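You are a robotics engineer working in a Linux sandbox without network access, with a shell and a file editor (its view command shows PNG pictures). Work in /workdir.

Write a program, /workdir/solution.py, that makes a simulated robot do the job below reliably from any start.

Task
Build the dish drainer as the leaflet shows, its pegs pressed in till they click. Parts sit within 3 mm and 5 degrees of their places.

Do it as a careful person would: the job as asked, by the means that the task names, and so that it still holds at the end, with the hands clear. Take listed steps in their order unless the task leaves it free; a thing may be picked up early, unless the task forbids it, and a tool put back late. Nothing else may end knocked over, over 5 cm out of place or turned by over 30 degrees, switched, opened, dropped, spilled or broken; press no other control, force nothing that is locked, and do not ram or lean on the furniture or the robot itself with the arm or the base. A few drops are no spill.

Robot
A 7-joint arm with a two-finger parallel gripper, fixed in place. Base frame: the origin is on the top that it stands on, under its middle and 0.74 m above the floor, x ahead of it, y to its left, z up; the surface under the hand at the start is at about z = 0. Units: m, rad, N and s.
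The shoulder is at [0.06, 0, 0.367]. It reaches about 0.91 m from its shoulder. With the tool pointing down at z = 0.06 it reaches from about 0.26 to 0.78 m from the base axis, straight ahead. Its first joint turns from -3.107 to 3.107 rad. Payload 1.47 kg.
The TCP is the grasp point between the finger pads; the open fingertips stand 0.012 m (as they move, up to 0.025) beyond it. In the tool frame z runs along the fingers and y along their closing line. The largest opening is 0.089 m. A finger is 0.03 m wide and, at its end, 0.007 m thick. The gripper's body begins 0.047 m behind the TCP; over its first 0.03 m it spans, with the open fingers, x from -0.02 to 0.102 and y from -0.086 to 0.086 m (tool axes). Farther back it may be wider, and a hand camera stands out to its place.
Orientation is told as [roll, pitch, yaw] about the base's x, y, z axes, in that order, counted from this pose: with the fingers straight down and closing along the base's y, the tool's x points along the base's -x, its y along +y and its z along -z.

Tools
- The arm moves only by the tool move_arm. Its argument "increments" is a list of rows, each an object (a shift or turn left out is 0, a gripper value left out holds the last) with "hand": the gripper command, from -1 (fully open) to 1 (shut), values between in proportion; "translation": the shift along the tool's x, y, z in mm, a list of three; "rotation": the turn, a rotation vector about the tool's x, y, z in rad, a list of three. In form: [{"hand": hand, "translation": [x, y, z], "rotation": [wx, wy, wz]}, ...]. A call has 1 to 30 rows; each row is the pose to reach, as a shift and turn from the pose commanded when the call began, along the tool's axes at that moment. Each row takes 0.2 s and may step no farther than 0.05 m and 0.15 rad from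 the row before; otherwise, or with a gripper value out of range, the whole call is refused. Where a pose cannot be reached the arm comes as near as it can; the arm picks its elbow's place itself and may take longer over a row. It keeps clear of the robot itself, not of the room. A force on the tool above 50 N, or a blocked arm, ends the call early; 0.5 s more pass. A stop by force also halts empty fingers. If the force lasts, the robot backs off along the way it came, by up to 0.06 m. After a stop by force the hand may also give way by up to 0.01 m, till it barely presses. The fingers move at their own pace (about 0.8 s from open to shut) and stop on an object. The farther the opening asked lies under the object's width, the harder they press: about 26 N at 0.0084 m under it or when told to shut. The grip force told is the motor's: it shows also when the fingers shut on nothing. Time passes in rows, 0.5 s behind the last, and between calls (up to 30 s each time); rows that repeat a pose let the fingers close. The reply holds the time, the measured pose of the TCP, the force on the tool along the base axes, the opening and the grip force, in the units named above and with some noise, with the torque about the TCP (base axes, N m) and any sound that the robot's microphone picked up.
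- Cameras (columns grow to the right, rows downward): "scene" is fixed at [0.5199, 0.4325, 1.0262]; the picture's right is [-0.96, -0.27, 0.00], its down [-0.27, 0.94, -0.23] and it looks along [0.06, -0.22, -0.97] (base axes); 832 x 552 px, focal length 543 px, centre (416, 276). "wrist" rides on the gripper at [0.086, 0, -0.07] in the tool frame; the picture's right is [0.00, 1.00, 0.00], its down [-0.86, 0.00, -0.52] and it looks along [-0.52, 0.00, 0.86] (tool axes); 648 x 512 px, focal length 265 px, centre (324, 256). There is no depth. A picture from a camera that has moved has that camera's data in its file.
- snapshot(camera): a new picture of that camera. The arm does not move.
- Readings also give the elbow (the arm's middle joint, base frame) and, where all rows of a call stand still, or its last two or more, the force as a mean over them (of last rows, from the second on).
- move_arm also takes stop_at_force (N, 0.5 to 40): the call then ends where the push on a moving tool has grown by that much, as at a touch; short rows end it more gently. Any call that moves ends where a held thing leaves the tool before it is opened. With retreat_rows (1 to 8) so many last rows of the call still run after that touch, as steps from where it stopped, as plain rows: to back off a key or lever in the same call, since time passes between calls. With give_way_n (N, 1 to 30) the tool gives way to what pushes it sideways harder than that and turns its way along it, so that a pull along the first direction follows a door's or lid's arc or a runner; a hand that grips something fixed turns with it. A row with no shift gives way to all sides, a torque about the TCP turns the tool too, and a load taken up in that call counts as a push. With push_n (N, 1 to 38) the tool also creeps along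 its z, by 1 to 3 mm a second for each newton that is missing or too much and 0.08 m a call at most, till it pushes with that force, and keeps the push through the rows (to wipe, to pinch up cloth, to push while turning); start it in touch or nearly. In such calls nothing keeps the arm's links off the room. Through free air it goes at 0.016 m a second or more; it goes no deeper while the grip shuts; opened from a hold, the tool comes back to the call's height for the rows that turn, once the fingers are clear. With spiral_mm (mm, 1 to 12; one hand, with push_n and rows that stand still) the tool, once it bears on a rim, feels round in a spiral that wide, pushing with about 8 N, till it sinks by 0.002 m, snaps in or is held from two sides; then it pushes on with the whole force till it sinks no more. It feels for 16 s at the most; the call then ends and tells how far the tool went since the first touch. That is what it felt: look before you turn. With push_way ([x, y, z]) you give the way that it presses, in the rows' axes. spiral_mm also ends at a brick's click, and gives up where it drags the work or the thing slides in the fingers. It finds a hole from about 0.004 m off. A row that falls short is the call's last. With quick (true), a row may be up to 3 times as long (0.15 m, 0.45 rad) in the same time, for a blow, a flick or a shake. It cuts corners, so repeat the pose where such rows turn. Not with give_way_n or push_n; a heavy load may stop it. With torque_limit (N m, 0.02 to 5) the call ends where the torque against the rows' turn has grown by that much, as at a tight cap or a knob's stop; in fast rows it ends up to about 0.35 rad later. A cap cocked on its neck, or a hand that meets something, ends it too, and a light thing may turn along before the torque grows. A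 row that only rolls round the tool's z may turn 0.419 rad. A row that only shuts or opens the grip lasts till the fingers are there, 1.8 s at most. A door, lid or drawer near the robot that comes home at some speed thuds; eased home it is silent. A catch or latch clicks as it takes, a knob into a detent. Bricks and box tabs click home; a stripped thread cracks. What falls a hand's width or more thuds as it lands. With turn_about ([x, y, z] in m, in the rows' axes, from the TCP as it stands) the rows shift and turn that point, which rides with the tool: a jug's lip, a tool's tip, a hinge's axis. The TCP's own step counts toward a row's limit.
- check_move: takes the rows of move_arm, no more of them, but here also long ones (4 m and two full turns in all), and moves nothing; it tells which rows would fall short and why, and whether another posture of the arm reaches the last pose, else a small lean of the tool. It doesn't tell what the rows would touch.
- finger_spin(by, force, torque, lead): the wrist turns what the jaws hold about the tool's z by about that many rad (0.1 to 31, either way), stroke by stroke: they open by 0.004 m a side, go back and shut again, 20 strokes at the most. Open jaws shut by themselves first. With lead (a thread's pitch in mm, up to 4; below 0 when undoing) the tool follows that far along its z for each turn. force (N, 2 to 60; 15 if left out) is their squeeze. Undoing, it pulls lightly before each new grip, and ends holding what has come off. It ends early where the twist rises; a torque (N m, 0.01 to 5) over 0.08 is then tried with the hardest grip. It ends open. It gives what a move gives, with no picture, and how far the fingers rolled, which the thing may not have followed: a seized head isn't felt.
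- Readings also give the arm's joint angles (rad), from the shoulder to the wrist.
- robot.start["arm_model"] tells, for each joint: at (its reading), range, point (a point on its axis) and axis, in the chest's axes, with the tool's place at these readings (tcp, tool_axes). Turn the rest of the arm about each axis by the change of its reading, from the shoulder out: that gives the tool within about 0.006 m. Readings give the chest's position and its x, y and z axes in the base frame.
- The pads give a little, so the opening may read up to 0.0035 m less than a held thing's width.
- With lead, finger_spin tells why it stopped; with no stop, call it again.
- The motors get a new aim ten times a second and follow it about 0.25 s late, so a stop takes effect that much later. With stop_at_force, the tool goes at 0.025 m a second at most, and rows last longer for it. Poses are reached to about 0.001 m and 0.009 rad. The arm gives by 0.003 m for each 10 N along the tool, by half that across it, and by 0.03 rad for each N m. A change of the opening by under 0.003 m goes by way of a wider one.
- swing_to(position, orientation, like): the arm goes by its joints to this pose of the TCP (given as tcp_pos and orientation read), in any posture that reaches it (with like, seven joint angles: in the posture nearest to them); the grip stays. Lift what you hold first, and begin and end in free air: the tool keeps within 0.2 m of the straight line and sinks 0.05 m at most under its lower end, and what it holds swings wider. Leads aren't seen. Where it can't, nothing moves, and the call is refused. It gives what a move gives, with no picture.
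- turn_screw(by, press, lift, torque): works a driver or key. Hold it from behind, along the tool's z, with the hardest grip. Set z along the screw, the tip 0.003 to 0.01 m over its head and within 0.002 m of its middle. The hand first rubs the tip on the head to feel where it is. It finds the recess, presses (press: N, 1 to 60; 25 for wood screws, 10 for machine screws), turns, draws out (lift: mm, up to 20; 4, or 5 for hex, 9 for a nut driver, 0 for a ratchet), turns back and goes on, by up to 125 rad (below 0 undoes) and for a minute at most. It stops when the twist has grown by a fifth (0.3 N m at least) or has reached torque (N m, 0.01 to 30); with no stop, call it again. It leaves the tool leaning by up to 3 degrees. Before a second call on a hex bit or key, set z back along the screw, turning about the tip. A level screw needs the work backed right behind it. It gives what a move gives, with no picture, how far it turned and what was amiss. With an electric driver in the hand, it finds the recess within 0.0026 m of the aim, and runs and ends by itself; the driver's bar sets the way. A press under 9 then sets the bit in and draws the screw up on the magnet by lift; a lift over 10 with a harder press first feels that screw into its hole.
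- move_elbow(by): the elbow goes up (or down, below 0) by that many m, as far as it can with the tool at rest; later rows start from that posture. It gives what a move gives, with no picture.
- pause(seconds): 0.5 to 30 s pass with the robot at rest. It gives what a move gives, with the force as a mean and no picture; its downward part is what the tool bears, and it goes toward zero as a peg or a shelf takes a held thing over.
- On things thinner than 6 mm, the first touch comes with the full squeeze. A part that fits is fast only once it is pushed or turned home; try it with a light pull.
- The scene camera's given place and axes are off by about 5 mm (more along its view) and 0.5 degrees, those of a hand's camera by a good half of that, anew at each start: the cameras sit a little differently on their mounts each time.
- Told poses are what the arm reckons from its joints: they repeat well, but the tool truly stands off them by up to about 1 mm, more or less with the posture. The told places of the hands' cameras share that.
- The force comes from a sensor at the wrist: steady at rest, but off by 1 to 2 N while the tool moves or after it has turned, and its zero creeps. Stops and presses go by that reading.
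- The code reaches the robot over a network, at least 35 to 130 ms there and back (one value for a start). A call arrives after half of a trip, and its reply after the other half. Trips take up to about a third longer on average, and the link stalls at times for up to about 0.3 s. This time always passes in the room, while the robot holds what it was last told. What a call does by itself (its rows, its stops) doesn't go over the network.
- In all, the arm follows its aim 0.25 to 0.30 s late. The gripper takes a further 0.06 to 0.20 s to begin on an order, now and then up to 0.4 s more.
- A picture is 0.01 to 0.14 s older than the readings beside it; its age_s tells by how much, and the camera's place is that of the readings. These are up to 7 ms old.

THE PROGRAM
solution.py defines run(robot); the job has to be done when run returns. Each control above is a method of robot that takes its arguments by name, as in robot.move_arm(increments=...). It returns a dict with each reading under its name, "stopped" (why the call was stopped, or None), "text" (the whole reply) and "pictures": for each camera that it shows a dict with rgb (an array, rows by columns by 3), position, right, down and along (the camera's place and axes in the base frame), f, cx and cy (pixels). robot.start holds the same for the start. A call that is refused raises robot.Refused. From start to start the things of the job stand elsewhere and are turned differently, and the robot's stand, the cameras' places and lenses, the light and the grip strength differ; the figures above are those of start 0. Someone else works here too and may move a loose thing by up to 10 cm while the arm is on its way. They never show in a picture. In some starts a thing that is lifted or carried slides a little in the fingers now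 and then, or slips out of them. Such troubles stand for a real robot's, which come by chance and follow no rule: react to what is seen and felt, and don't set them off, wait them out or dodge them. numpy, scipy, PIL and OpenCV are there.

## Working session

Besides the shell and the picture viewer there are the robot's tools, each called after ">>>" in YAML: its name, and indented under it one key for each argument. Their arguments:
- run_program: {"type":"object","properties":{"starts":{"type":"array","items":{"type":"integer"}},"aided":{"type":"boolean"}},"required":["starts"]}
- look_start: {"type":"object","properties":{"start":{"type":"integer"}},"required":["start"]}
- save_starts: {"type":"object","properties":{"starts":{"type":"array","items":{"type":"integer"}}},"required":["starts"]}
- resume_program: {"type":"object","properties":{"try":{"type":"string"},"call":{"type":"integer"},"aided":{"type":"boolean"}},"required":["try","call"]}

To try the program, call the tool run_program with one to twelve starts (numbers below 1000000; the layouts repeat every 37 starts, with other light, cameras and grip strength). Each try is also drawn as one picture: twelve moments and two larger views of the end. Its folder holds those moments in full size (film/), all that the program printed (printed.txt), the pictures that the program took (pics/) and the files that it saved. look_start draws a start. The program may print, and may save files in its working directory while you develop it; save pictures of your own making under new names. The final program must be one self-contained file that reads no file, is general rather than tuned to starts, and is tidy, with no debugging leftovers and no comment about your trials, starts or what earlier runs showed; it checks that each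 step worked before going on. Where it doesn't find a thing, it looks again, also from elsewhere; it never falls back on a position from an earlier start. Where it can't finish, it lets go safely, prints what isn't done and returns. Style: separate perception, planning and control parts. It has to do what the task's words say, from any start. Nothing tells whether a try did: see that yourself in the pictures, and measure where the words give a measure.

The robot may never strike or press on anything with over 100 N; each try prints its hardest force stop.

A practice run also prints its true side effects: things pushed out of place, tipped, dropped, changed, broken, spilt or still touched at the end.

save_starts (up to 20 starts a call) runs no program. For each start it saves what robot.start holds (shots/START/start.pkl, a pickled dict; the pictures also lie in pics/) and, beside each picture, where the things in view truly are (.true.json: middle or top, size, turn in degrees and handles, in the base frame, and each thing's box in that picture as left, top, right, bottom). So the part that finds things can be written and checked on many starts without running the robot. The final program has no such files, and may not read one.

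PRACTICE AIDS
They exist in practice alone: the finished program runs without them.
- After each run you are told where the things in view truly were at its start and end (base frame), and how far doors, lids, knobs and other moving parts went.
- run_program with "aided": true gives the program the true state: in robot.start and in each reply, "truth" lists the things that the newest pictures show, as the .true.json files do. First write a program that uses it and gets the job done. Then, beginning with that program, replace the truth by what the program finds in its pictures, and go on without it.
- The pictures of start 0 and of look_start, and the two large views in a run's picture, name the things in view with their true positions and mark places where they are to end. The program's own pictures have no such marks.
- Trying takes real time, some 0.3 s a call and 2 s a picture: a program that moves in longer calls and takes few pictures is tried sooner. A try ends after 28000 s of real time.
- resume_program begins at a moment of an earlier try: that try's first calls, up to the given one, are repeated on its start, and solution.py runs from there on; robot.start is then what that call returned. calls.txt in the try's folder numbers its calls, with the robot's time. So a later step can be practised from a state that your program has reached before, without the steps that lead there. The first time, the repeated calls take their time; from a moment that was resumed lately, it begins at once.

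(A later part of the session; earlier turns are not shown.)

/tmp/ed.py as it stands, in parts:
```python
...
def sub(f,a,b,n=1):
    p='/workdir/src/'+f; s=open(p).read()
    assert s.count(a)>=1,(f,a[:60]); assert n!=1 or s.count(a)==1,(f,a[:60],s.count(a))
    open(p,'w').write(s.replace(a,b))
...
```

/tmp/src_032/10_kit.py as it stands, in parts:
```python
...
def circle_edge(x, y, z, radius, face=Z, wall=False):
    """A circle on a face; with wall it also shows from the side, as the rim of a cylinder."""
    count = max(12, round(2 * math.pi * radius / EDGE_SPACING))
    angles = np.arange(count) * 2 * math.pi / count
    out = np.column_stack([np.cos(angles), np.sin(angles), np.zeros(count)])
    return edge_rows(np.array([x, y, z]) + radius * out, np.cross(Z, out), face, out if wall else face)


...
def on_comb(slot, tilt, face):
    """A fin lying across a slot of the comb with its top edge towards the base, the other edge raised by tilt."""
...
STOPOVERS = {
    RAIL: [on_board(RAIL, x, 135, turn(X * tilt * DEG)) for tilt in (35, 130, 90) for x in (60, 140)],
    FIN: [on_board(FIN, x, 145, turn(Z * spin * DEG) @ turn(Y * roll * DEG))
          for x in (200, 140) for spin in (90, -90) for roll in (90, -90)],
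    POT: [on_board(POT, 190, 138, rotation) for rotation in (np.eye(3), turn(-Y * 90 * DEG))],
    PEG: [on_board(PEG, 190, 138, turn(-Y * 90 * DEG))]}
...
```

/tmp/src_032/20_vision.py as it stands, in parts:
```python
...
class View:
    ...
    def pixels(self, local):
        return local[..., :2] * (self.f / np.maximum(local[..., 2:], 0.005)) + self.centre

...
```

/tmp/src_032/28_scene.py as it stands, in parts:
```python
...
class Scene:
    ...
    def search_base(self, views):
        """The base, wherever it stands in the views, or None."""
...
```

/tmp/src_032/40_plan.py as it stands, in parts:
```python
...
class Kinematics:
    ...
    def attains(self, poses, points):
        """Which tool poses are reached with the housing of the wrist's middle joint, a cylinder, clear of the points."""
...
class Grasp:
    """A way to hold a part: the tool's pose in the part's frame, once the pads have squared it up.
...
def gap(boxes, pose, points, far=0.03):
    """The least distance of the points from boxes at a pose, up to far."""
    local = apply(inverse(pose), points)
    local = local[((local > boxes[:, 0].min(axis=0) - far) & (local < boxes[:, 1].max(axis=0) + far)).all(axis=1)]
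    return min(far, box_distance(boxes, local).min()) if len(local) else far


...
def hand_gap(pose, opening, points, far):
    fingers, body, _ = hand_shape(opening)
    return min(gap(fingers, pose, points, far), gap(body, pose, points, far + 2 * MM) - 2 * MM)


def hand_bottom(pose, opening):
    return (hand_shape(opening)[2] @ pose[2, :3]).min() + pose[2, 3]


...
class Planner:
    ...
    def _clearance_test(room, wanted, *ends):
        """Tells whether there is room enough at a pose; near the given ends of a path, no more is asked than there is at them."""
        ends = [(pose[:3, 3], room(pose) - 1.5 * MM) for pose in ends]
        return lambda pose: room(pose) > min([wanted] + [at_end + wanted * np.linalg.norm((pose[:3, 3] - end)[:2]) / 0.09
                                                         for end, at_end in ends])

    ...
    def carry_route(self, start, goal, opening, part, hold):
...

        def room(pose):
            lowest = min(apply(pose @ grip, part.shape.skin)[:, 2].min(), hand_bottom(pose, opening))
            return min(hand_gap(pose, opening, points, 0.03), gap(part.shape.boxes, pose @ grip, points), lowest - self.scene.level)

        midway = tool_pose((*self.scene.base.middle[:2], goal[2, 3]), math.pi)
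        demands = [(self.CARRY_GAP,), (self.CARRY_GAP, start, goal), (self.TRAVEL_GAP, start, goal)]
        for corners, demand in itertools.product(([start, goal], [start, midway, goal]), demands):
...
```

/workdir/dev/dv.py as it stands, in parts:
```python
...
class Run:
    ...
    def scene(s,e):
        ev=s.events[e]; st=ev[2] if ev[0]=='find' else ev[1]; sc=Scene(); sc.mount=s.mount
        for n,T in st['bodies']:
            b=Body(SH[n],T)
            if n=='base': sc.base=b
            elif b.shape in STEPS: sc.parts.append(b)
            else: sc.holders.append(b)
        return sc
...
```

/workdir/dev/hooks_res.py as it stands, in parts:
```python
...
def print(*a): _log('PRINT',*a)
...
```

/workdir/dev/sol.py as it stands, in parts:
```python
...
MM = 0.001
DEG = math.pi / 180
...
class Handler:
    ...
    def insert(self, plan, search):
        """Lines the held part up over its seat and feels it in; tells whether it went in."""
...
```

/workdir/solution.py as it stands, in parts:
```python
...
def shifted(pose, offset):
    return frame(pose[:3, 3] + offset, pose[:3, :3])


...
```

```bash
cd /workdir && sed -n 1620,2010p solution.py
```

```text
        self._send(poses[:1] * 2 + poses + poses[-1:] * 2, push_n=force, push_way=(-self.aim[2, :3]).tolist())

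    def close(self, part, grasp, hold, opening=0.0):
        self.set_opening(opening)
        self._send([self.aim])
        if not grasp.width - 3 * MM < self.opening < max(grasp.width, grasp.first_touch) + 3.5 * MM:
            raise Trouble(f"the fingers didn't close on the {part.shape.name}")
        self.part, self.grasp, self.hold = part, grasp, hold

    def open(self, opening):
        self.part = None
        self.set_opening(opening)
        self._send([self.aim])

    def swing(self, pose):
        """Goes to a pose in free air by the joints, which puts the elbow up."""
        joints = self.kinematics.solve([pose])[0][0]
        orientation = Rotation.from_matrix(pose[:3, :3] @ FINGERS_DOWN).as_euler("xyz")
        self._call(self.robot.swing_to, position=pose[:3, 3].tolist(), orientation=orientation.tolist(), like=joints.tolist())
        self.aim = pose
        if self.reply["stopped"] or np.linalg.norm(self.pose[:3, 3] - pose[:3, 3]) > 7 * MM:
            self.aim = self.pose
            raise Trouble("the arm was stopped on its way")

    def look(self, mount):
        """A picture of the wrist camera, taken once the tool is at rest."""
        if self.lag > 1.2 * MM:
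            self._send([self.aim])
        picture = self.robot.snapshot(camera="wrist")["pictures"]["wrist"]
        return View(picture, self.pose, self.opening, mount)


class Observer:
    """Takes the camera to where it sees the work, and keeps the scene up to date."""

    SAFE_HEIGHT = 0.38
    FIRST_LOOKS = [(0.58, 0.05), (0.45, 0.25), (0.45, -0.2), (0.42, 0.0), (0.68, 0.2), (0.66, -0.2)]
    # Viewpoints: the tool's offset from the base in m, its yaw, and its lean about x and y in degrees.
    SURVEY = [((0.22, 0.02, 0.19), 180, (0, -14)), ((0.21, 0.03, 0.17), 90, (0, -8)), ((0.0, -0.01, 0.17), 90, (-26, 0)),
              ((-0.17, 0.02, 0.22), 90, (0, 0)), ((-0.19, 0.03, 0.22), 180, (0, 0)), ((-0.17, 0.11, 0.22), 270, (0, 0)),
              ((0.02, 0.05, 0.17), 270, (26, 0)), ((0.02, 0.0, 0.18), 180, (0, 0))]
    WIDER_SURVEY = [((0.2, 0.14, 0.2), 180, (0, -10)), ((0.18, 0.16, 0.2), 270, (0, -6)), ((-0.03, 0.2, 0.2), 180, (0, 0)),
                    ((-0.22, 0.22, 0.22), 200, (0, 0)), ((-0.2, -0.06, 0.3), 160, (0, 0)), ((0.18, -0.05, 0.28), 120, (0, -8))]
    INSPECTION = [((-0.04, 0.06, 0.17), 270, (0, 0)), ((0.06, 0.02, 0.17), 180, (0, 0)), ((0.05, 0.0, 0.17), 90, (0, 0))]

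    def __init__(self, arm, scene, planner):
        self.arm, self.scene, self.planner = arm, scene, planner
        self.calibrated = False

    def look(self):
        return self.arm.look(self.scene.mount)

    def go_to(self, goal):
        """Takes the empty hand to a pose."""
        arm = self.arm
        over_start, over_goal = self.planner.swing_route(arm.aim, arm.reply["joint angles"], goal, arm.widest)
        if np.abs(over_start - arm.aim).max() > 2 * MM or arm.orders_pending:
            arm.move(over_start)
        arm.swing(over_goal)
        if np.abs(over_goal - goal).max() > 2 * MM:
            arm.move(goal)

    def look_from(self, viewpoints):
        views = []
        self.arm.set_opening(FULL_OPENING)
        for offset, yaw, lean in viewpoints:
            pose = tool_pose(self.scene.base.middle + offset, yaw * DEG, np.array([*lean, 0]) * DEG)
            self.go_to(self.planner.kinematics.within_reach(pose))
            views.append(self.look())
        return views

    def find_base(self):
        """Looks down from high above till the base shows."""
        arm, within_reach = self.arm, self.planner.kinematics.within_reach
        arm.move(shifted(arm.aim, max(0, self.SAFE_HEIGHT - arm.aim[2, 3]) * Z))
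        for place in self.FIRST_LOOKS:
            arm.swing(within_reach(tool_pose((*place, self.SAFE_HEIGHT - 0.04), math.pi)))
            view = self.look()
            self.scene.base = self.scene.search_base([view])
            if self.scene.base:
                return view
        raise Trouble("the base can't be found")

    def follow_board(self, views, held=None):
        if not self.scene.follow_board(views, held):
            raise Trouble("the base can't be made out")

    def survey(self):
        """Finds the base and all parts, with more pictures from further out if some are missing."""
        scene = self.scene
        if self.calibrated:
            views = self.look_from(self.SURVEY)
            self.follow_board(views)
        else:
            views = [self.find_base()] + self.look_from(self.SURVEY)
            self.calibrated = scene.calibrate(views)
            if not self.calibrated:
                raise Trouble("the base can't be measured")
        scene.find_parts(views, scene.recheck(views, Scene.CLEAR))
        if any(map(scene.missing, STEPS)):
            scene.find_parts(views + self.look_from(self.WIDER_SURVEY), least=Scene.LIKELY)
        scene.note_holders()

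    def inspect(self):
        views = self.look_from(self.INSPECTION)
        self.follow_board(views)
        self.scene.recheck(views, Scene.LIKELY)

    def check_seated(self, part, seat):
        """Looks at a part that was just let go, from beside it."""
        arm, scene = self.arm, self.scene
        aside = arm.aim[:3, 1] * [0.05, 0.05, 0] * np.sign(arm.aim[0, 1] + arm.aim[1, 1])
        self.go_to(self.planner.kinematics.within_reach(shifted(arm.aim, aside + 0.015 * Z)))
        views = [self.look()]
        self.follow_board(views)
        if not scene.confirm(part, views, freedom((0.7, 0.7, 2.5), 1.2)) or not scene.sits_in(part, seat):
            raise Trouble(f"the {part.shape.name} doesn't look seated")

    def check_before_taking(self, part):
        if not self.scene.confirm(part, [self.look()], freedom((2, 2, 0.7), (0.7, 0.7, 1.5))):
            raise Trouble(f"the {part.shape.name} is not where it was")

    def check_in_hand(self):
        """Finds how the held part has slid or turned between the pads, and where the base now is."""
        arm, scene, part = self.arm, self.scene, self.arm.part
        view = self.look()
        refit_held(part, view, scene.others(part), scene.random)
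        arm.note_grip()
        self.follow_board([view], part)


class Handler:
    """Takes a part, carries it and puts it in."""

    LIFT = 28 * MM

    def __init__(self, arm, scene, planner, observer):
        self.arm, self.scene, self.planner, self.observer = arm, scene, planner, observer
        self.origin = None

    def line_up(self, plan):
        """Hovers over the part and looks at it from there; tells whether the plan still holds."""
        self.arm.set_opening(plan.grasp.opening)
        self.observer.go_to(backed_off(plan.part.pose @ plan.grasp.entry, plan.grasp.depth + Planner.HOVER))
        self.observer.check_before_taking(plan.part)
        return self.planner.can_take(plan)

    def reach_in(self, part, grasp):
        """Brings the open fingers round the part; where they meet the ground, leaves them room to close."""
        arm, target = self.arm, part.pose @ grasp.entry
        arm.move(backed_off(target, grasp.depth + 6 * MM), step=0.01)
        free = arm.feel(target[:3, 3] - arm.pose[:3, 3], 8)
        if np.linalg.norm(target[:3, 3] - arm.pose[:3, 3]) > 3.5 * MM:
            raise Trouble(f"the fingers were held up on their way to the {part.shape.name}")
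        sinking = (fingertip_reach(grasp.width) - fingertip_reach(grasp.opening)) * -target[2, 2]
        if grasp.skims and free:
            arm.feel(-(sinking + 3.5 * MM) * Z, 4)
        if grasp.skims or not free:
            arm.move(shifted(arm.aim, (sinking + 0.5 * MM) * Z))

    def tip_up(self, fin, grasp):
        """Raises the near edge of a lying fin on the lower finger, till the pads can square it up."""
        poses = tipping_path(fin, grasp, self.arm.aim)
        if poses and not self.arm.feel_along(poses, 6):
            raise Trouble("the fin can't be tipped up")

    def ease_out(self, fin, grasp, hold):
        """Askew pads would wedge a fin in its slot, so they pinch lightly and shut as it comes free; tells whether it did.

        Once free, the fin swings out as the pads square it up. The hand draws back by as much, which keeps it over the comb.
        """
        arm, eased, freed = self.arm, 9 * MM, 24 * MM
        swing = ((arm.pose @ inverse(hold))[:3, 3] - fin.pose[:3, 3]) * [1, 1, 0]
        arm.close(fin, grasp, hold, max(grasp.first_touch - 3.2 * MM, grasp.width + 0.5 * MM))
        free = shifted(arm.aim, freed * Z)
        if not arm.feel(eased * Z, 8, slack=eased):
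            return False
        arm.set_opening(0)
        poses = arm.line(arm.aim, free, 0.005) + arm.line(free, shifted(free, (self.LIFT - freed) * Z - 1.2 * swing), 0.005)
        lifted = arm.feel_along(poses, 14) or arm.opening < grasp.width + 1 * MM
        arm.renew_squeeze()
        return lifted

    def take(self, part, grasp):
        """Grips the part and lifts it clear."""
        arm, target = self.arm, part.pose @ grasp.entry
        self.origin = part.pose
        self.planner.shunned.append(target)
        self.reach_in(part, grasp)
        off = inverse(target) @ arm.pose
        hold = grasp.hold @ frame(off[:3, 3] * [1, 0, 1], turn(rotvec_of(off[:3, :3]) * Y))
        askew = part.shape is FIN and abs(grasp.cant) > 6 * DEG
        if askew and part.pose[2, 2] > 0.99:
            lifted = self.ease_out(part, grasp, hold)
        else:
            if askew:
                self.tip_up(part, grasp)
            arm.close(part, grasp, hold)
            lifted = arm.feel(self.LIFT * Z, 12)
        if not lifted:
            arm.relax()
            arm.open(grasp.opening)
            raise Trouble(f"the {part.shape.name} is stuck")
        self.planner.shunned.pop()

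    def carry(self, pose):
        """Takes the held part to a pose."""
        arm, tool = self.arm, pose @ self.arm.hold
        route = self.planner.carry_route(arm.aim, tool, arm.opening, arm.part, arm.hold)
        arm.follow(arm.line(arm.aim, route[0], 0.02) + route[1:] + arm.line(route[-1], tool, 0.02))

    def drag(self, plan):
        """Presses on a part with the shut fingertips and draws it along."""
        arm, before = self.arm, plan.part.middle
        arm.set_opening(0)
        self.observer.go_to(shifted(plan.poses[0], 0.03 * Z))
        self.observer.check_before_taking(plan.part)
        arm.settle(shifted(plan.poses[0], plan.part.middle - before + 0.012 * Z))
        if arm.feel(-0.02 * Z, 3):
            raise Trouble(f"the fingertips didn't meet the {plan.part.shape.name}")
        arm.draw_along([shifted(arm.aim, pose[:3, 3] - plan.poses[0][:3, 3]) for pose in plan.poses], 4)
        arm.move(shifted(arm.aim, 0.03 * Z), step=0.015)
        plan.part.pose = shifted(plan.part.pose, (arm.pose[:3, 3] - plan.poses[0][:3, 3]) * [1, 1, 0])

    def over_seat(self, plan, height):
        return shifted(nearest_twin(plan.part.shape, self.scene.seat_pose(plan.seat), plan.goal), height * Z)

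    def height(self, plan):
        return plan.part.pose[2, 3] - self.over_seat(plan, 0)[2, 3]

    def push(self, plan, beyond, force):
        """Pushes the held part down. The arm gives sideways under load, which must not tilt a peg."""
        miss = (self.over_seat(plan, 0) @ self.arm.hold - self.arm.pose)[:3, 3] * [1, 1, 0]
        upright = np.clip(1.4 * miss, -2.5 * MM, 2.5 * MM) if plan.part.shape is PEG else 0
        self.arm.feel(upright - (self.height(plan) + beyond) * Z, force)

    def insert(self, plan, search):
        """Lines the held part up over its seat and feels it in; tells whether it went in."""
        arm, entry = self.arm, plan.seat.entry
        self.carry(self.over_seat(plan, entry + Planner.CARRY_GAP))
        self.observer.check_in_hand()
        arm.settle(self.over_seat(plan, max(self.height(plan), entry + 4 * MM)) @ arm.hold)
        arm.clicked = False
        if self.height(plan) > 1.5 * MM:
            arm.feel(-(self.height(plan) + 1 * MM) * Z, 8)
        if self.height(plan) > 1.5 * MM:
            self.push(plan, 1 * MM, 13)
        if search and self.height(plan) > entry - 5 * MM:
            arm.feel_round(10, 3.5 * MM)
        if self.height(plan) > entry - 5 * MM:
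            return False
        if plan.part.shape is PEG and not arm.clicked:
            self.push(plan, 5 * MM, 20)
        return True

    def put_in(self, plan):
        for attempt in range(4):
            if self.insert(plan, search=attempt > 0):
                return
            self.arm.feel((plan.seat.entry + 8 * MM - self.height(plan)) * Z, 20)
        raise Trouble(f"the {plan.part.shape.name} doesn't go in")

    def set_down(self, pose):
        """Lowers the held part to a pose, till it touches."""
        self.carry(shifted(pose, 0.028 * Z))
        self.arm.feel(-0.032 * Z, 4)

    def let_go(self):
        arm, grasp = self.arm, self.arm.grasp
        if arm.reply["ft_force"][2] > 4:
            arm.move(shifted(arm.pose, 0.5 * MM * Z))
        arm.open(grasp.release)
        arm.move(backed_off(arm.aim, grasp.depth + Planner.HOVER), step=0.015)

    def press_home(self, peg, seat):
        """Presses on a peg's cap with the shut fingertips till it clicks."""
        arm = self.arm
        top = apply(self.scene.seat_pose(seat), Z * (PEG.bounds[0, 1, 2] + fingertip_reach(0)))
        touch = tool_pose(top, math.pi)
        arm.set_opening(0)
        self.observer.go_to(shifted(touch, 0.03 * Z))
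        arm.settle(shifted(touch, 0.014 * Z))
        arm.feel(-0.024 * Z, 24)
        arm.move(shifted(touch, 0.04 * Z), step=0.02)
        peg.pose = self.scene.seat_pose(seat)

    def carry_out(self, plan):
        """Takes the part to its seat or stopover and lets it go there."""
        self.take(plan.part, plan.grasp)
        if plan.seat.entry:
            self.put_in(plan)
        else:
            self.set_down(self.over_seat(plan, 0))
        self.let_go()
        plan.part.pose = self.over_seat(plan, 0)
        if plan.part.shape is PEG and plan.seat in SEATS and not self.arm.clicked:
            self.press_home(plan.part, plan.seat)

    def put_back(self):
        """Sets the held part down where it came from, or failing that where it is."""
        arm = self.arm
        place = self.planner.place_to_put_back(arm.part, arm.grasp, arm.hold, self.origin)
        with contextlib.suppress(Trouble):
            if place is not None:
                return self.set_down(place)
        if arm.part:
            arm.feel(-max(arm.part.skin()[:, 2].min() - self.scene.table, MM) * Z, 4)

    def back_away(self):
        """Puts a held part back and draws the open hand clear."""
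        arm = self.arm
        if arm.part:
            self.put_back()
        arm.open(min(FULL_OPENING, max(arm.opening + 10 * MM, arm.grasp.release if arm.grasp else 0)))
        arm.feel(-0.045 * arm.aim[:3, 2], 20)


class Builder:
    """Goes through the steps of the leaflet, and looks afresh whenever something goes amiss."""

    PATIENCE = 12

    def __init__(self, robot):
        kinematics = Kinematics(robot.start)
        self.arm, self.scene = Arm(robot, kinematics), Scene()
        self.planner = Planner(kinematics, self.scene)
        self.observer = Observer(self.arm, self.scene, self.planner)
        self.handler = Handler(self.arm, self.scene, self.planner, self.observer)

    def left_to_do(self):
        """How many of each part are not yet seated, in the leaflet's order. Rails that bear fins are in place."""
        left = {shape: len(self.scene.open_seats(shape)) for shape in STEPS} if self.scene.base else dict(STEPS)
        if left[FIN] < STEPS[FIN]:
            left[RAIL] = 0
        return {shape: count for shape, count in left.items() if count}

    def seat_one(self, shape):
        """Seats one more part, or takes it a stage nearer to that."""
        scene = self.scene
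        if shape is PEG:
            for peg, seat in itertools.product(scene.loose_parts(PEG), scene.open_seats(PEG)):
                if scene.sits_in(peg, seat, 9 * MM):
                    self.handler.press_home(peg, seat)
                    return self.observer.check_seated(peg, seat)
        for _ in range(3):
            plan = self.planner.next_plan(shape)
            if isinstance(plan, Drag):
                self.handler.drag(plan)
                return self.observer.survey()
            if self.handler.line_up(plan):
                break
        else:
            raise Trouble(f"no grip on the {shape.name} stays within reach")
        self.handler.carry_out(plan)
        if plan.seat in SEATS:
            self.observer.check_seated(plan.part, plan.seat)
        else:
            self.observer.survey()

    def build(self):
        """Works till the drainer stands and has been looked over, or till it makes no more headway."""
        fewest, idle, surveyed = math.inf, 0, False
        while idle < self.PATIENCE:
            try:
                if not surveyed:
                    self.observer.survey()
                    surveyed = True
                if self.left_to_do():
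                    self.seat_one(next(iter(self.left_to_do())))
                if not self.left_to_do():
                    self.observer.inspect()
                    if not self.left_to_do():
                        return
                    surveyed = False
            except Trouble as trouble:
                print(f"Looking again: {trouble}.")
                surveyed = False
                with contextlib.suppress(Trouble):
                    self.handler.back_away()
            left = sum(self.left_to_do().values())
            fewest, idle = min(fewest, left), 0 if left < fewest else idle + 1


def run(robot):
    builder = Builder(robot)
    builder.build()
    left = builder.left_to_do()
    if left:
        print("Not done, still to be seated: " + ", ".join(f"{count} x {shape.name}" for shape, count in left.items()) + ".")
    else:
        print("The drainer is built.")
```

```bash
cd /workdir && grep -n "\.index\b" src/*.py; awk 'length>130{print FILENAME": "FNR": "length}' src/*.py | wc -l
```

```text
src/20_vision.py:152:        self.index, self.points, self.pixels = index, points[index], pixels[index]
11
```

```bash
cd /workdir && sed -n 135,185p src/20_vision.py; awk 'length>130{print FILENAME": "FNR": "$0}' src/*.py
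```

```text
class Trace:
    """The edges of a body that show in a view, paired with the picture's edges near them."""

    def __init__(self, body, view, others, reach):
        self.body, self.view = body, view
        eye = view.pose[:3, 3]
        points, along, facing = outline_samples(body.shape, apply(inverse(body.pose), eye))
        world = apply(body.pose, points)
        pixels, local = view.project(world)
        step = view.project(apply(body.pose, points + along * MM))[0] - pixels
        length = np.linalg.norm(step, axis=1)
        shows = facing & view.free[view.cells(pixels)] & (local[:, 2] > 0.02) & (length * local[:, 2] > 0.15 * MM * view.f)
        index = np.flatnonzero(shows)
        for blocker, shrink in [(body, 0.8 * MM)] + [(other, -0.5 * MM) for other in others]:
            index = index[~blocker.hides(eye, world[index], shrink)]
        self.index, self.points, self.pixels = index, points[index], pixels[index]
        self.normals = unit(step[index]) @ np.array([[0.0, 1.0], [-1.0, 0.0]])
        self.share = np.minimum(length[index] * EDGE_SPACING / 5, 1)
        self.offsets, self.weights = np.zeros((2, 0, 1))
        if len(index):
            self.offsets, self.weights = view.edges_across(self.pixels, self.normals, reach)

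    def support(self, blur=0.9):
        """How much of the outline lies on edges of the picture, and how much of it shows."""
        on_edge = (self.weights * np.exp(-0.5 * (self.offsets / blur) ** 2)).max(axis=1)
        return on_edge @ self.share, self.share.sum()

    def equations(self, blur):
        """Misses in pixels, their weights and their slopes by a shift and turn of body and camera."""
        view, camera = self.view, self.view.pose
        world = apply(self.body.pose, self.points)
        pixels, local = view.project(world)
        misses = ((pixels - self.pixels) * self.normals).sum(axis=1)[:, None] - self.offsets
        belief = self.weights * np.exp(-0.5 * (misses / blur) ** 2)
        belief /= belief.sum(axis=1, keepdims=True) + 0.25
        weight = belief.sum(axis=1)
        miss = (belief * misses).sum(axis=1) / np.maximum(weight, 1e-12)
        depth = local[:, 2:]
        slope = np.hstack([self.normals, -(self.normals * local[:, :2] / depth).sum(axis=1, keepdims=True)]) * view.f / depth
        push = slope @ camera[:3, :3].T
        by_body = np.hstack([push, np.cross(world - self.body.middle, push)])
        return miss, weight * self.share, by_body, -np.hstack([slope, np.cross(local, slope)])


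def freedom(shift, swing, axes=np.eye(3)):
    """How far a body may be from its guess: spreads in mm along and in degrees about the axes."""
    basis = np.zeros((6, 6))
    basis[:3, :3] = axes * np.multiply(shift, MM)
    basis[3:, 3:] = axes * np.multiply(swing, DEG)
src/10_kit.py: 144:              circle_edge(0, 0, 88, 7.8, wall=True), circle_edge(0, 0, 75, 7.8, -Z, wall=True), circle_edge(0, 0, 1, 6.5, -Z, wall=True)]
src/28_scene.py: 124:         return [on_comb(slot, tilt * DEG, face) for slot in slots[1:3][::-1] for tilt in (0, 9, 16) for face in (-1, 1)] + STOPOVERS[shape]
src/28_scene.py: 157:             starts += [base.pose for base in [self.search_base(views)] if base and np.linalg.norm(base.middle - self.base.middle) < 0.13]
src/40_plan.py: 142:             yield Grasp(np.array([x, way * (depth - 11), 14]) * MM, way * Y, side * Z, 28 * MM, depth * MM, cost - depth / 5, *options)
src/40_plan.py: 155:             yield Grasp(middle + approach * (edge + depth * MM), approach, side * X, 6 * MM, depth * MM, cost, cant * DEG, 5.5 * MM)
src/40_plan.py: 224:     shifts = [touch + length * (inward * (1 - math.cos(a)) + normal * math.sin(a)) for a in np.arange(0, abs(grasp.cant), 3 * DEG)]
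src/40_plan.py: 278:                 reached = self.kinematics.attains([pose for option in clear for pose in option[3]], points).reshape(-1, 3).all(axis=1)
src/40_plan.py: 385:             if all(hand_gap(pose, 0, points, 0.01) > self.WORK_GAP for pose in poses) and self.kinematics.attains(poses + hovers, points).all():
src/40_plan.py: 416:         clear = self._clearance_test(lambda pose: min(hand_gap(pose, opening, points, 0.02), hand_bottom(pose, opening) - self.scene.level),
src/40_plan.py: 433:             return min(hand_gap(pose, opening, points, 0.03), gap(part.shape.boxes, pose @ grip, points), lowest - self.scene.level)
src/40_plan.py: 440:             needs = np.array([next((lift for lift in np.arange(0, 0.3, 0.004) if clear(shifted(pose, lift * Z))), 0.3) for pose in track])
```

```bash
cd /workdir && cp -r src /tmp/src_037 && cat /tmp/ed.py && python3 - <<'E'
import sys; sys.path.insert(0,'/tmp')
from ed import sub
sub('20_vision.py',"self.index, self.points, self.pixels = index, points[index], pixels[index]","self.points, self.pixels = points[index], pixels[index]")
sub('10_kit.py',"""             circle_edge(0, 0, 88, 7.8, wall=True), circle_edge(0, 0, 75, 7.8, -Z, wall=True), circle_edge(0, 0, 1, 6.5, -Z, wall=True)]""",
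"""             circle_edge(0, 0, 88, 7.8, wall=True), circle_edge(0, 0, 75, 7.8, -Z, wall=True),
             circle_edge(0, 0, 1, 6.5, -Z, wall=True)]""")
sub('28_scene.py',"""        return [on_comb(slot, tilt * DEG, face) for slot in slots[1:3][::-1] for tilt in (0, 9, 16) for face in (-1, 1)] + STOPOVERS[shape]""",
"""        across = [on_comb(slot, tilt * DEG, face) for slot in slots[1:3][::-1] for tilt in (0, 9, 16) for face in (-1, 1)]
        return across + STOPOVERS[shape]""")
sub('28_scene.py',"""            starts += [base.pose for base in [self.search_base(views)] if base and np.linalg.norm(base.middle - self.base.middle) < 0.13]""",
"""            starts += [base.pose for base in [self.search_base(views)]
                       if base and np.linalg.norm(base.middle - self.base.middle) < 0.13]""")
sub('40_plan.py',"""            yield Grasp(np.array([x, way * (depth - 11), 14]) * MM, way * Y, side * Z, 28 * MM, depth * MM, cost - depth / 5, *options)""",
"""            middle = np.array([x, way * (depth - 11), 14]) * MM
            yield Grasp(middle, way * Y, side * Z, 28 * MM, depth * MM, cost - depth / 5, *options)""")
E
sed -n 112,130p src/28_scene.py; sed -n 125,160p src/40_plan.py; grep -n "\.index" dev/hooks*.py dev/dv.py
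```

```text
import sys
def sub(f,a,b,n=1):
    p='/workdir/src/'+f; s=open(p).read()
    assert s.count(a)>=1,(f,a[:60]); assert n!=1 or s.count(a)==1,(f,a[:60],s.count(a))
    open(p,'w').write(s.replace(a,b))
def between(f,a,b,new):
    p='/workdir/src/'+f; s=open(p).read(); i=s.index(a); j=s.index(b,i)
    open(p,'w').write(s[:i]+new+s[j:])
        return [seat for seat in SEATS if seat.shape is shape and not any(self.sits_in(p, seat) for p in self.parts)]

    def loose_parts(self, shape):
        return [part for part in self.parts if part.shape is shape and not any(self.sits_in(part, s) for s in SEATS)]

    def missing(self, shape):
        return STEPS[shape] - sum(part.shape is shape for part in self.parts)

    def stopovers(self, shape):
        """Where a part can be left to be gripped anew, best first. On top of the comb, a finger gets under a fin."""
        slots = [inverse(self.base.pose) @ holder.pose for holder in self.holders if holder.shape is COMB and shape is FIN]
        slots.sort(key=lambda slot: np.linalg.norm(slot[:2, 3]))
        across = [on_comb(slot, tilt * DEG, face) for slot in slots[1:3][::-1] for tilt in (0, 9, 16) for face in (-1, 1)]
        return across + STOPOVERS[shape]

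    def search_base(self, views):
        """The base, wherever it stands in the views, or None."""
        guesses = shortlist(resting_guesses(BASE, np.eye(3), BOARD_THICKNESS, views, []), views, 6)
        bodies = [guesses.body(i) for i in range(len(guesses.places))]

def signed(*values):
    return sorted({sign * value for value in values for sign in (-1, 1)})


def rail_grasps():
    """Grasps across a rail's width from above or below, and shallow ones across its height."""
    for x, pitch, depth, cant, room, side in itertools.product(
            signed(0, 17, 34, 51), signed(0, 15, 30), (22, 16, 11), signed(0, 7, 13, 19), (8, 4), (-1, 1)):
        approach = turn(Y * pitch * DEG) @ -Z
        tip = np.array([x, 0, 28 - depth + 12 * abs(approach[0])]) * MM
        cost = abs(x) / 40 + (22 - depth) / 8 + abs(cant) / 8 + (8 - room) / 5
        yield Grasp(tip, approach, side * Y, 22 * MM, depth * MM, cost, cant * DEG, room * MM)
    for x, cant, room, side in itertools.product(signed(0, 17, 51), signed(0, 7, 13), (8, 4), (-1, 1)):
        cost, options = 3 + abs(x) / 20 + abs(cant) / 5 + (8 - room) / 5, (cant * DEG, room * MM, 2 * MM)
        yield Grasp(np.array([x, 0, 10]) * MM, Z, side * Y, 22 * MM, 10 * MM, cost, *options)
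        for way, depth in itertools.product((-1, 1), (9, 7)):
            middle = np.array([x, way * (depth - 11), 14]) * MM
            yield Grasp(middle, way * Y, side * Z, 28 * MM, depth * MM, cost - depth / 5, *options)


def fin_grasps():
    """Grasps on a fin's faces from all round its rim, and on its edges for when it lies flat."""
    rim = FIN.skin[FIN.skin[:, 0] > 0]
    cants = signed(0, 4, 8, 12, 16, 20, 23, 26, 29, 32, 36, 42, 48, 54, 58, 62)
    for y, pitch, cant, side in itertools.product(signed(0, 15, 30), signed(0, 25, 45, 65), cants, (-1, 1)):
        approach, middle = turn(X * pitch * DEG) @ -Z, np.array([0, y, 35]) * MM
        ahead = (rim - middle) @ approach
        edge = ahead[np.abs((rim - middle) @ np.cross(X, approach)) < 4 * MM].min()
        for depth in (30, 24, 15) if abs(cant) < 5 else (24, 15):
            cost = abs(y) / 12 + (30 - depth) / 6 + abs(cant) / 5 + max(0, abs(cant) - 45) / 3
            yield Grasp(middle + approach * (edge + depth * MM), approach, side * X, 6 * MM, depth * MM, cost, cant * DEG, 5.5 * MM)
    for y, pitch, way, below, side in itertools.product(signed(0, 14), signed(0, 15, 30), (-1, 1), (-1.3, 4), (-1, 1)):
        approach = turn(Z * pitch * DEG) @ (way * X)
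        across = np.cross(Z, approach) * np.sign(np.cross(Z, approach)[0] * way)
        corner = np.array([way * (3 + below), y, 30.75]) * MM
dev/dv.py:20:        ok=(t.weights*np.exp(-0.5*(t.offsets/0.9)**2)).max(axis=1) if len(t.index) else []
dev/dv.py:50:                if not len(t.index): continue
dev/dv.py:53:                J=np.array([((v.project(apply(T,outline_samples(x.shape,eye)[0][t.index]))[0]-t.pixels)*t.normals).sum(1)/1e-4 for x in bs]).T
```

```bash
cd /workdir && python3 - <<'E'
import sys; sys.path.insert(0,'/tmp')
from ed import sub
P='40_plan.py'
sub(P,"""            middle = np.array([x, way * (depth - 11), 14]) * MM
            yield Grasp(middle, way * Y,""","""            tip = np.array([x, way * (depth - 11), 14]) * MM
            yield Grasp(tip, way * Y,""")
sub(P,"""            yield Grasp(middle + approach * (edge + depth * MM), approach, side * X, 6 * MM, depth * MM, cost, cant * DEG, 5.5 * MM)""",
"""            tip = middle + approach * (edge + depth * MM)
            yield Grasp(tip, approach, side * X, 6 * MM, depth * MM, cost, cant * DEG, 5.5 * MM)""")
sub(P,"""    shifts = [touch + length * (inward * (1 - math.cos(a)) + normal * math.sin(a)) for a in np.arange(0, abs(grasp.cant), 3 * DEG)]""",
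"""    angles = np.arange(0, abs(grasp.cant), 3 * DEG)
    shifts = [touch + length * (inward * (1 - math.cos(a)) + normal * math.sin(a)) for a in angles]""")
sub(P,"""                reached = self.kinematics.attains([pose for option in clear for pose in option[3]], points).reshape(-1, 3).all(axis=1)""",
"""                poses = [pose for option in clear for pose in option[3]]
                reached = self.kinematics.attains(poses, points).reshape(-1, 3).all(axis=1)""")
sub(P,"""            if all(hand_gap(pose, 0, points, 0.01) > self.WORK_GAP for pose in poses) and self.kinematics.attains(poses + hovers, points).all():""",
"""            clear = all(hand_gap(pose, 0, points, 0.01) > self.WORK_GAP for pose in poses)
            if clear and self.kinematics.attains(poses + hovers, points).all():""")
sub(P,"""        clear = self._clearance_test(lambda pose: min(hand_gap(pose, opening, points, 0.02), hand_bottom(pose, opening) - self.scene.level),
                                     self.TRAVEL_GAP, start, goal)
""","""
        def room(pose):
            return min(hand_gap(pose, opening, points, 0.02), hand_bottom(pose, opening) - self.scene.level)

        clear = self._clearance_test(room, self.TRAVEL_GAP, start, goal)
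""")
sub(P,"""            return min(hand_gap(pose, opening, points, 0.03), gap(part.shape.boxes, pose @ grip, points), lowest - self.scene.level)""",
"""            return min(hand_gap(pose, opening, points, 0.03), gap(part.shape.boxes, pose @ grip, points),
                       lowest - self.scene.level)""")
sub(P,"""            needs = np.array([next((lift for lift in np.arange(0, 0.3, 0.004) if clear(shifted(pose, lift * Z))), 0.3) for pose in track])""",
"""            needs = np.array([next((lift for lift in np.arange(0, 0.3, 0.004) if clear(shifted(pose, lift * Z))), 0.3)
                              for pose in track])""")
E
sed -i 's/len(t.index)/len(t.points)/' dev/dv.py
cd dev && ./py build.py final && ./py -c "
import sys; sys.path.insert(0,'/workdir'); import solution; print(len(solution.GRASPS))" ; diff -r /tmp/src_037 /workdir/src; cp /workdir/solution.py /tmp/final_a.py; md5sum /workdir/solution.py
```

```text
4
diff -r /tmp/src_037/10_kit.py /workdir/src/10_kit.py
144c144,145
<              circle_edge(0, 0, 88, 7.8, wall=True), circle_edge(0, 0, 75, 7.8, -Z, wall=True), circle_edge(0, 0, 1, 6.5, -Z, wall=True)]
---
>              circle_edge(0, 0, 88, 7.8, wall=True), circle_edge(0, 0, 75, 7.8, -Z, wall=True),
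>              circle_edge(0, 0, 1, 6.5, -Z, wall=True)]
diff -r /tmp/src_037/20_vision.py /workdir/src/20_vision.py
152c152
<         self.index, self.points, self.pixels = index, points[index], pixels[index]
---
>         self.points, self.pixels = points[index], pixels[index]
diff -r /tmp/src_037/28_scene.py /workdir/src/28_scene.py
124c124,125
<         return [on_comb(slot, tilt * DEG, face) for slot in slots[1:3][::-1] for tilt in (0, 9, 16) for face in (-1, 1)] + STOPOVERS[shape]
---
>         across = [on_comb(slot, tilt * DEG, face) for slot in slots[1:3][::-1] for tilt in (0, 9, 16) for face in (-1, 1)]
>         return across + STOPOVERS[shape]
157c158,159
<             starts += [base.pose for base in [self.search_base(views)] if base and np.linalg.norm(base.middle - self.base.middle) < 0.13]
---
>             starts += [base.pose for base in [self.search_base(views)]
>                        if base and np.linalg.norm(base.middle - self.base.middle) < 0.13]
diff -r /tmp/src_037/40_plan.py /workdir/src/40_plan.py
142c142,143
<             yield Grasp(np.array([x, way * (depth - 11), 14]) * MM, way * Y, side * Z, 28 * MM, depth * MM, cost - depth / 5, *options)
---
>             tip = np.array([x, way * (depth - 11), 14]) * MM
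>             yield Grasp(tip, way * Y, side * Z, 28 * MM, depth * MM, cost - depth / 5, *options)
155c156,157
<             yield Grasp(middle + approach * (edge + depth * MM), approach, side * X, 6 * MM, depth * MM, cost, cant * DEG, 5.5 * MM)
---
>             tip = middle + approach * (edge + depth * MM)
>             yield Grasp(tip, approach, side * X, 6 * MM, depth * MM, cost, cant * DEG, 5.5 * MM)
224c226,227
<     shifts = [touch + length * (inward * (1 - math.cos(a)) + normal * math.sin(a)) for a in np.arange(0, abs(grasp.cant), 3 * DEG)]
---
>     angles = np.arange(0, abs(grasp.cant), 3 * DEG)
>     shifts = [touch + length * (inward * (1 - math.cos(a)) + normal * math.sin(a)) for a in angles]
278c281,282
<                 reached = self.kinematics.attains([pose for option in clear for pose in option[3]], points).reshape(-1, 3).all(axis=1)
---
>                 poses = [pose for option in clear for pose in option[3]]
>                 reached = self.kinematics.attains(poses, points).reshape(-1, 3).all(axis=1)
385c389,390
<             if all(hand_gap(pose, 0, points, 0.01) > self.WORK_GAP for pose in poses) and self.kinematics.attains(poses + hovers, points).all():
---
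>             clear = all(hand_gap(pose, 0, points, 0.01) > self.WORK_GAP for pose in poses)
>             if clear and self.kinematics.attains(poses + hovers, points).all():
416,417c421,425
<         clear = self._clearance_test(lambda pose: min(hand_gap(pose, opening, points, 0.02), hand_bottom(pose, opening) - self.scene.level),
<                                      self.TRAVEL_GAP, start, goal)
---
> 
>         def room(pose):
>             return min(hand_gap(pose, opening, points, 0.02), hand_bottom(pose, opening) - self.scene.level)
> 
>         clear = self._clearance_test(room, self.TRAVEL_GAP, start, goal)
433c441,442
<             return min(hand_gap(pose, opening, points, 0.03), gap(part.shape.boxes, pose @ grip, points), lowest - self.scene.level)
---
>             return min(hand_gap(pose, opening, points, 0.03), gap(part.shape.boxes, pose @ grip, points),
>                        lowest - self.scene.level)
440c449,450
<             needs = np.array([next((lift for lift in np.arange(0, 0.3, 0.004) if clear(shifted(pose, lift * Z))), 0.3) for pose in track])
---
>             needs = np.array([next((lift for lift in np.arange(0, 0.3, 0.004) if clear(shifted(pose, lift * Z))), 0.3)
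>                               for pose in track])
3985e66d89cc805c78d72d25f8b12c3d  /workdir/solution.py
```

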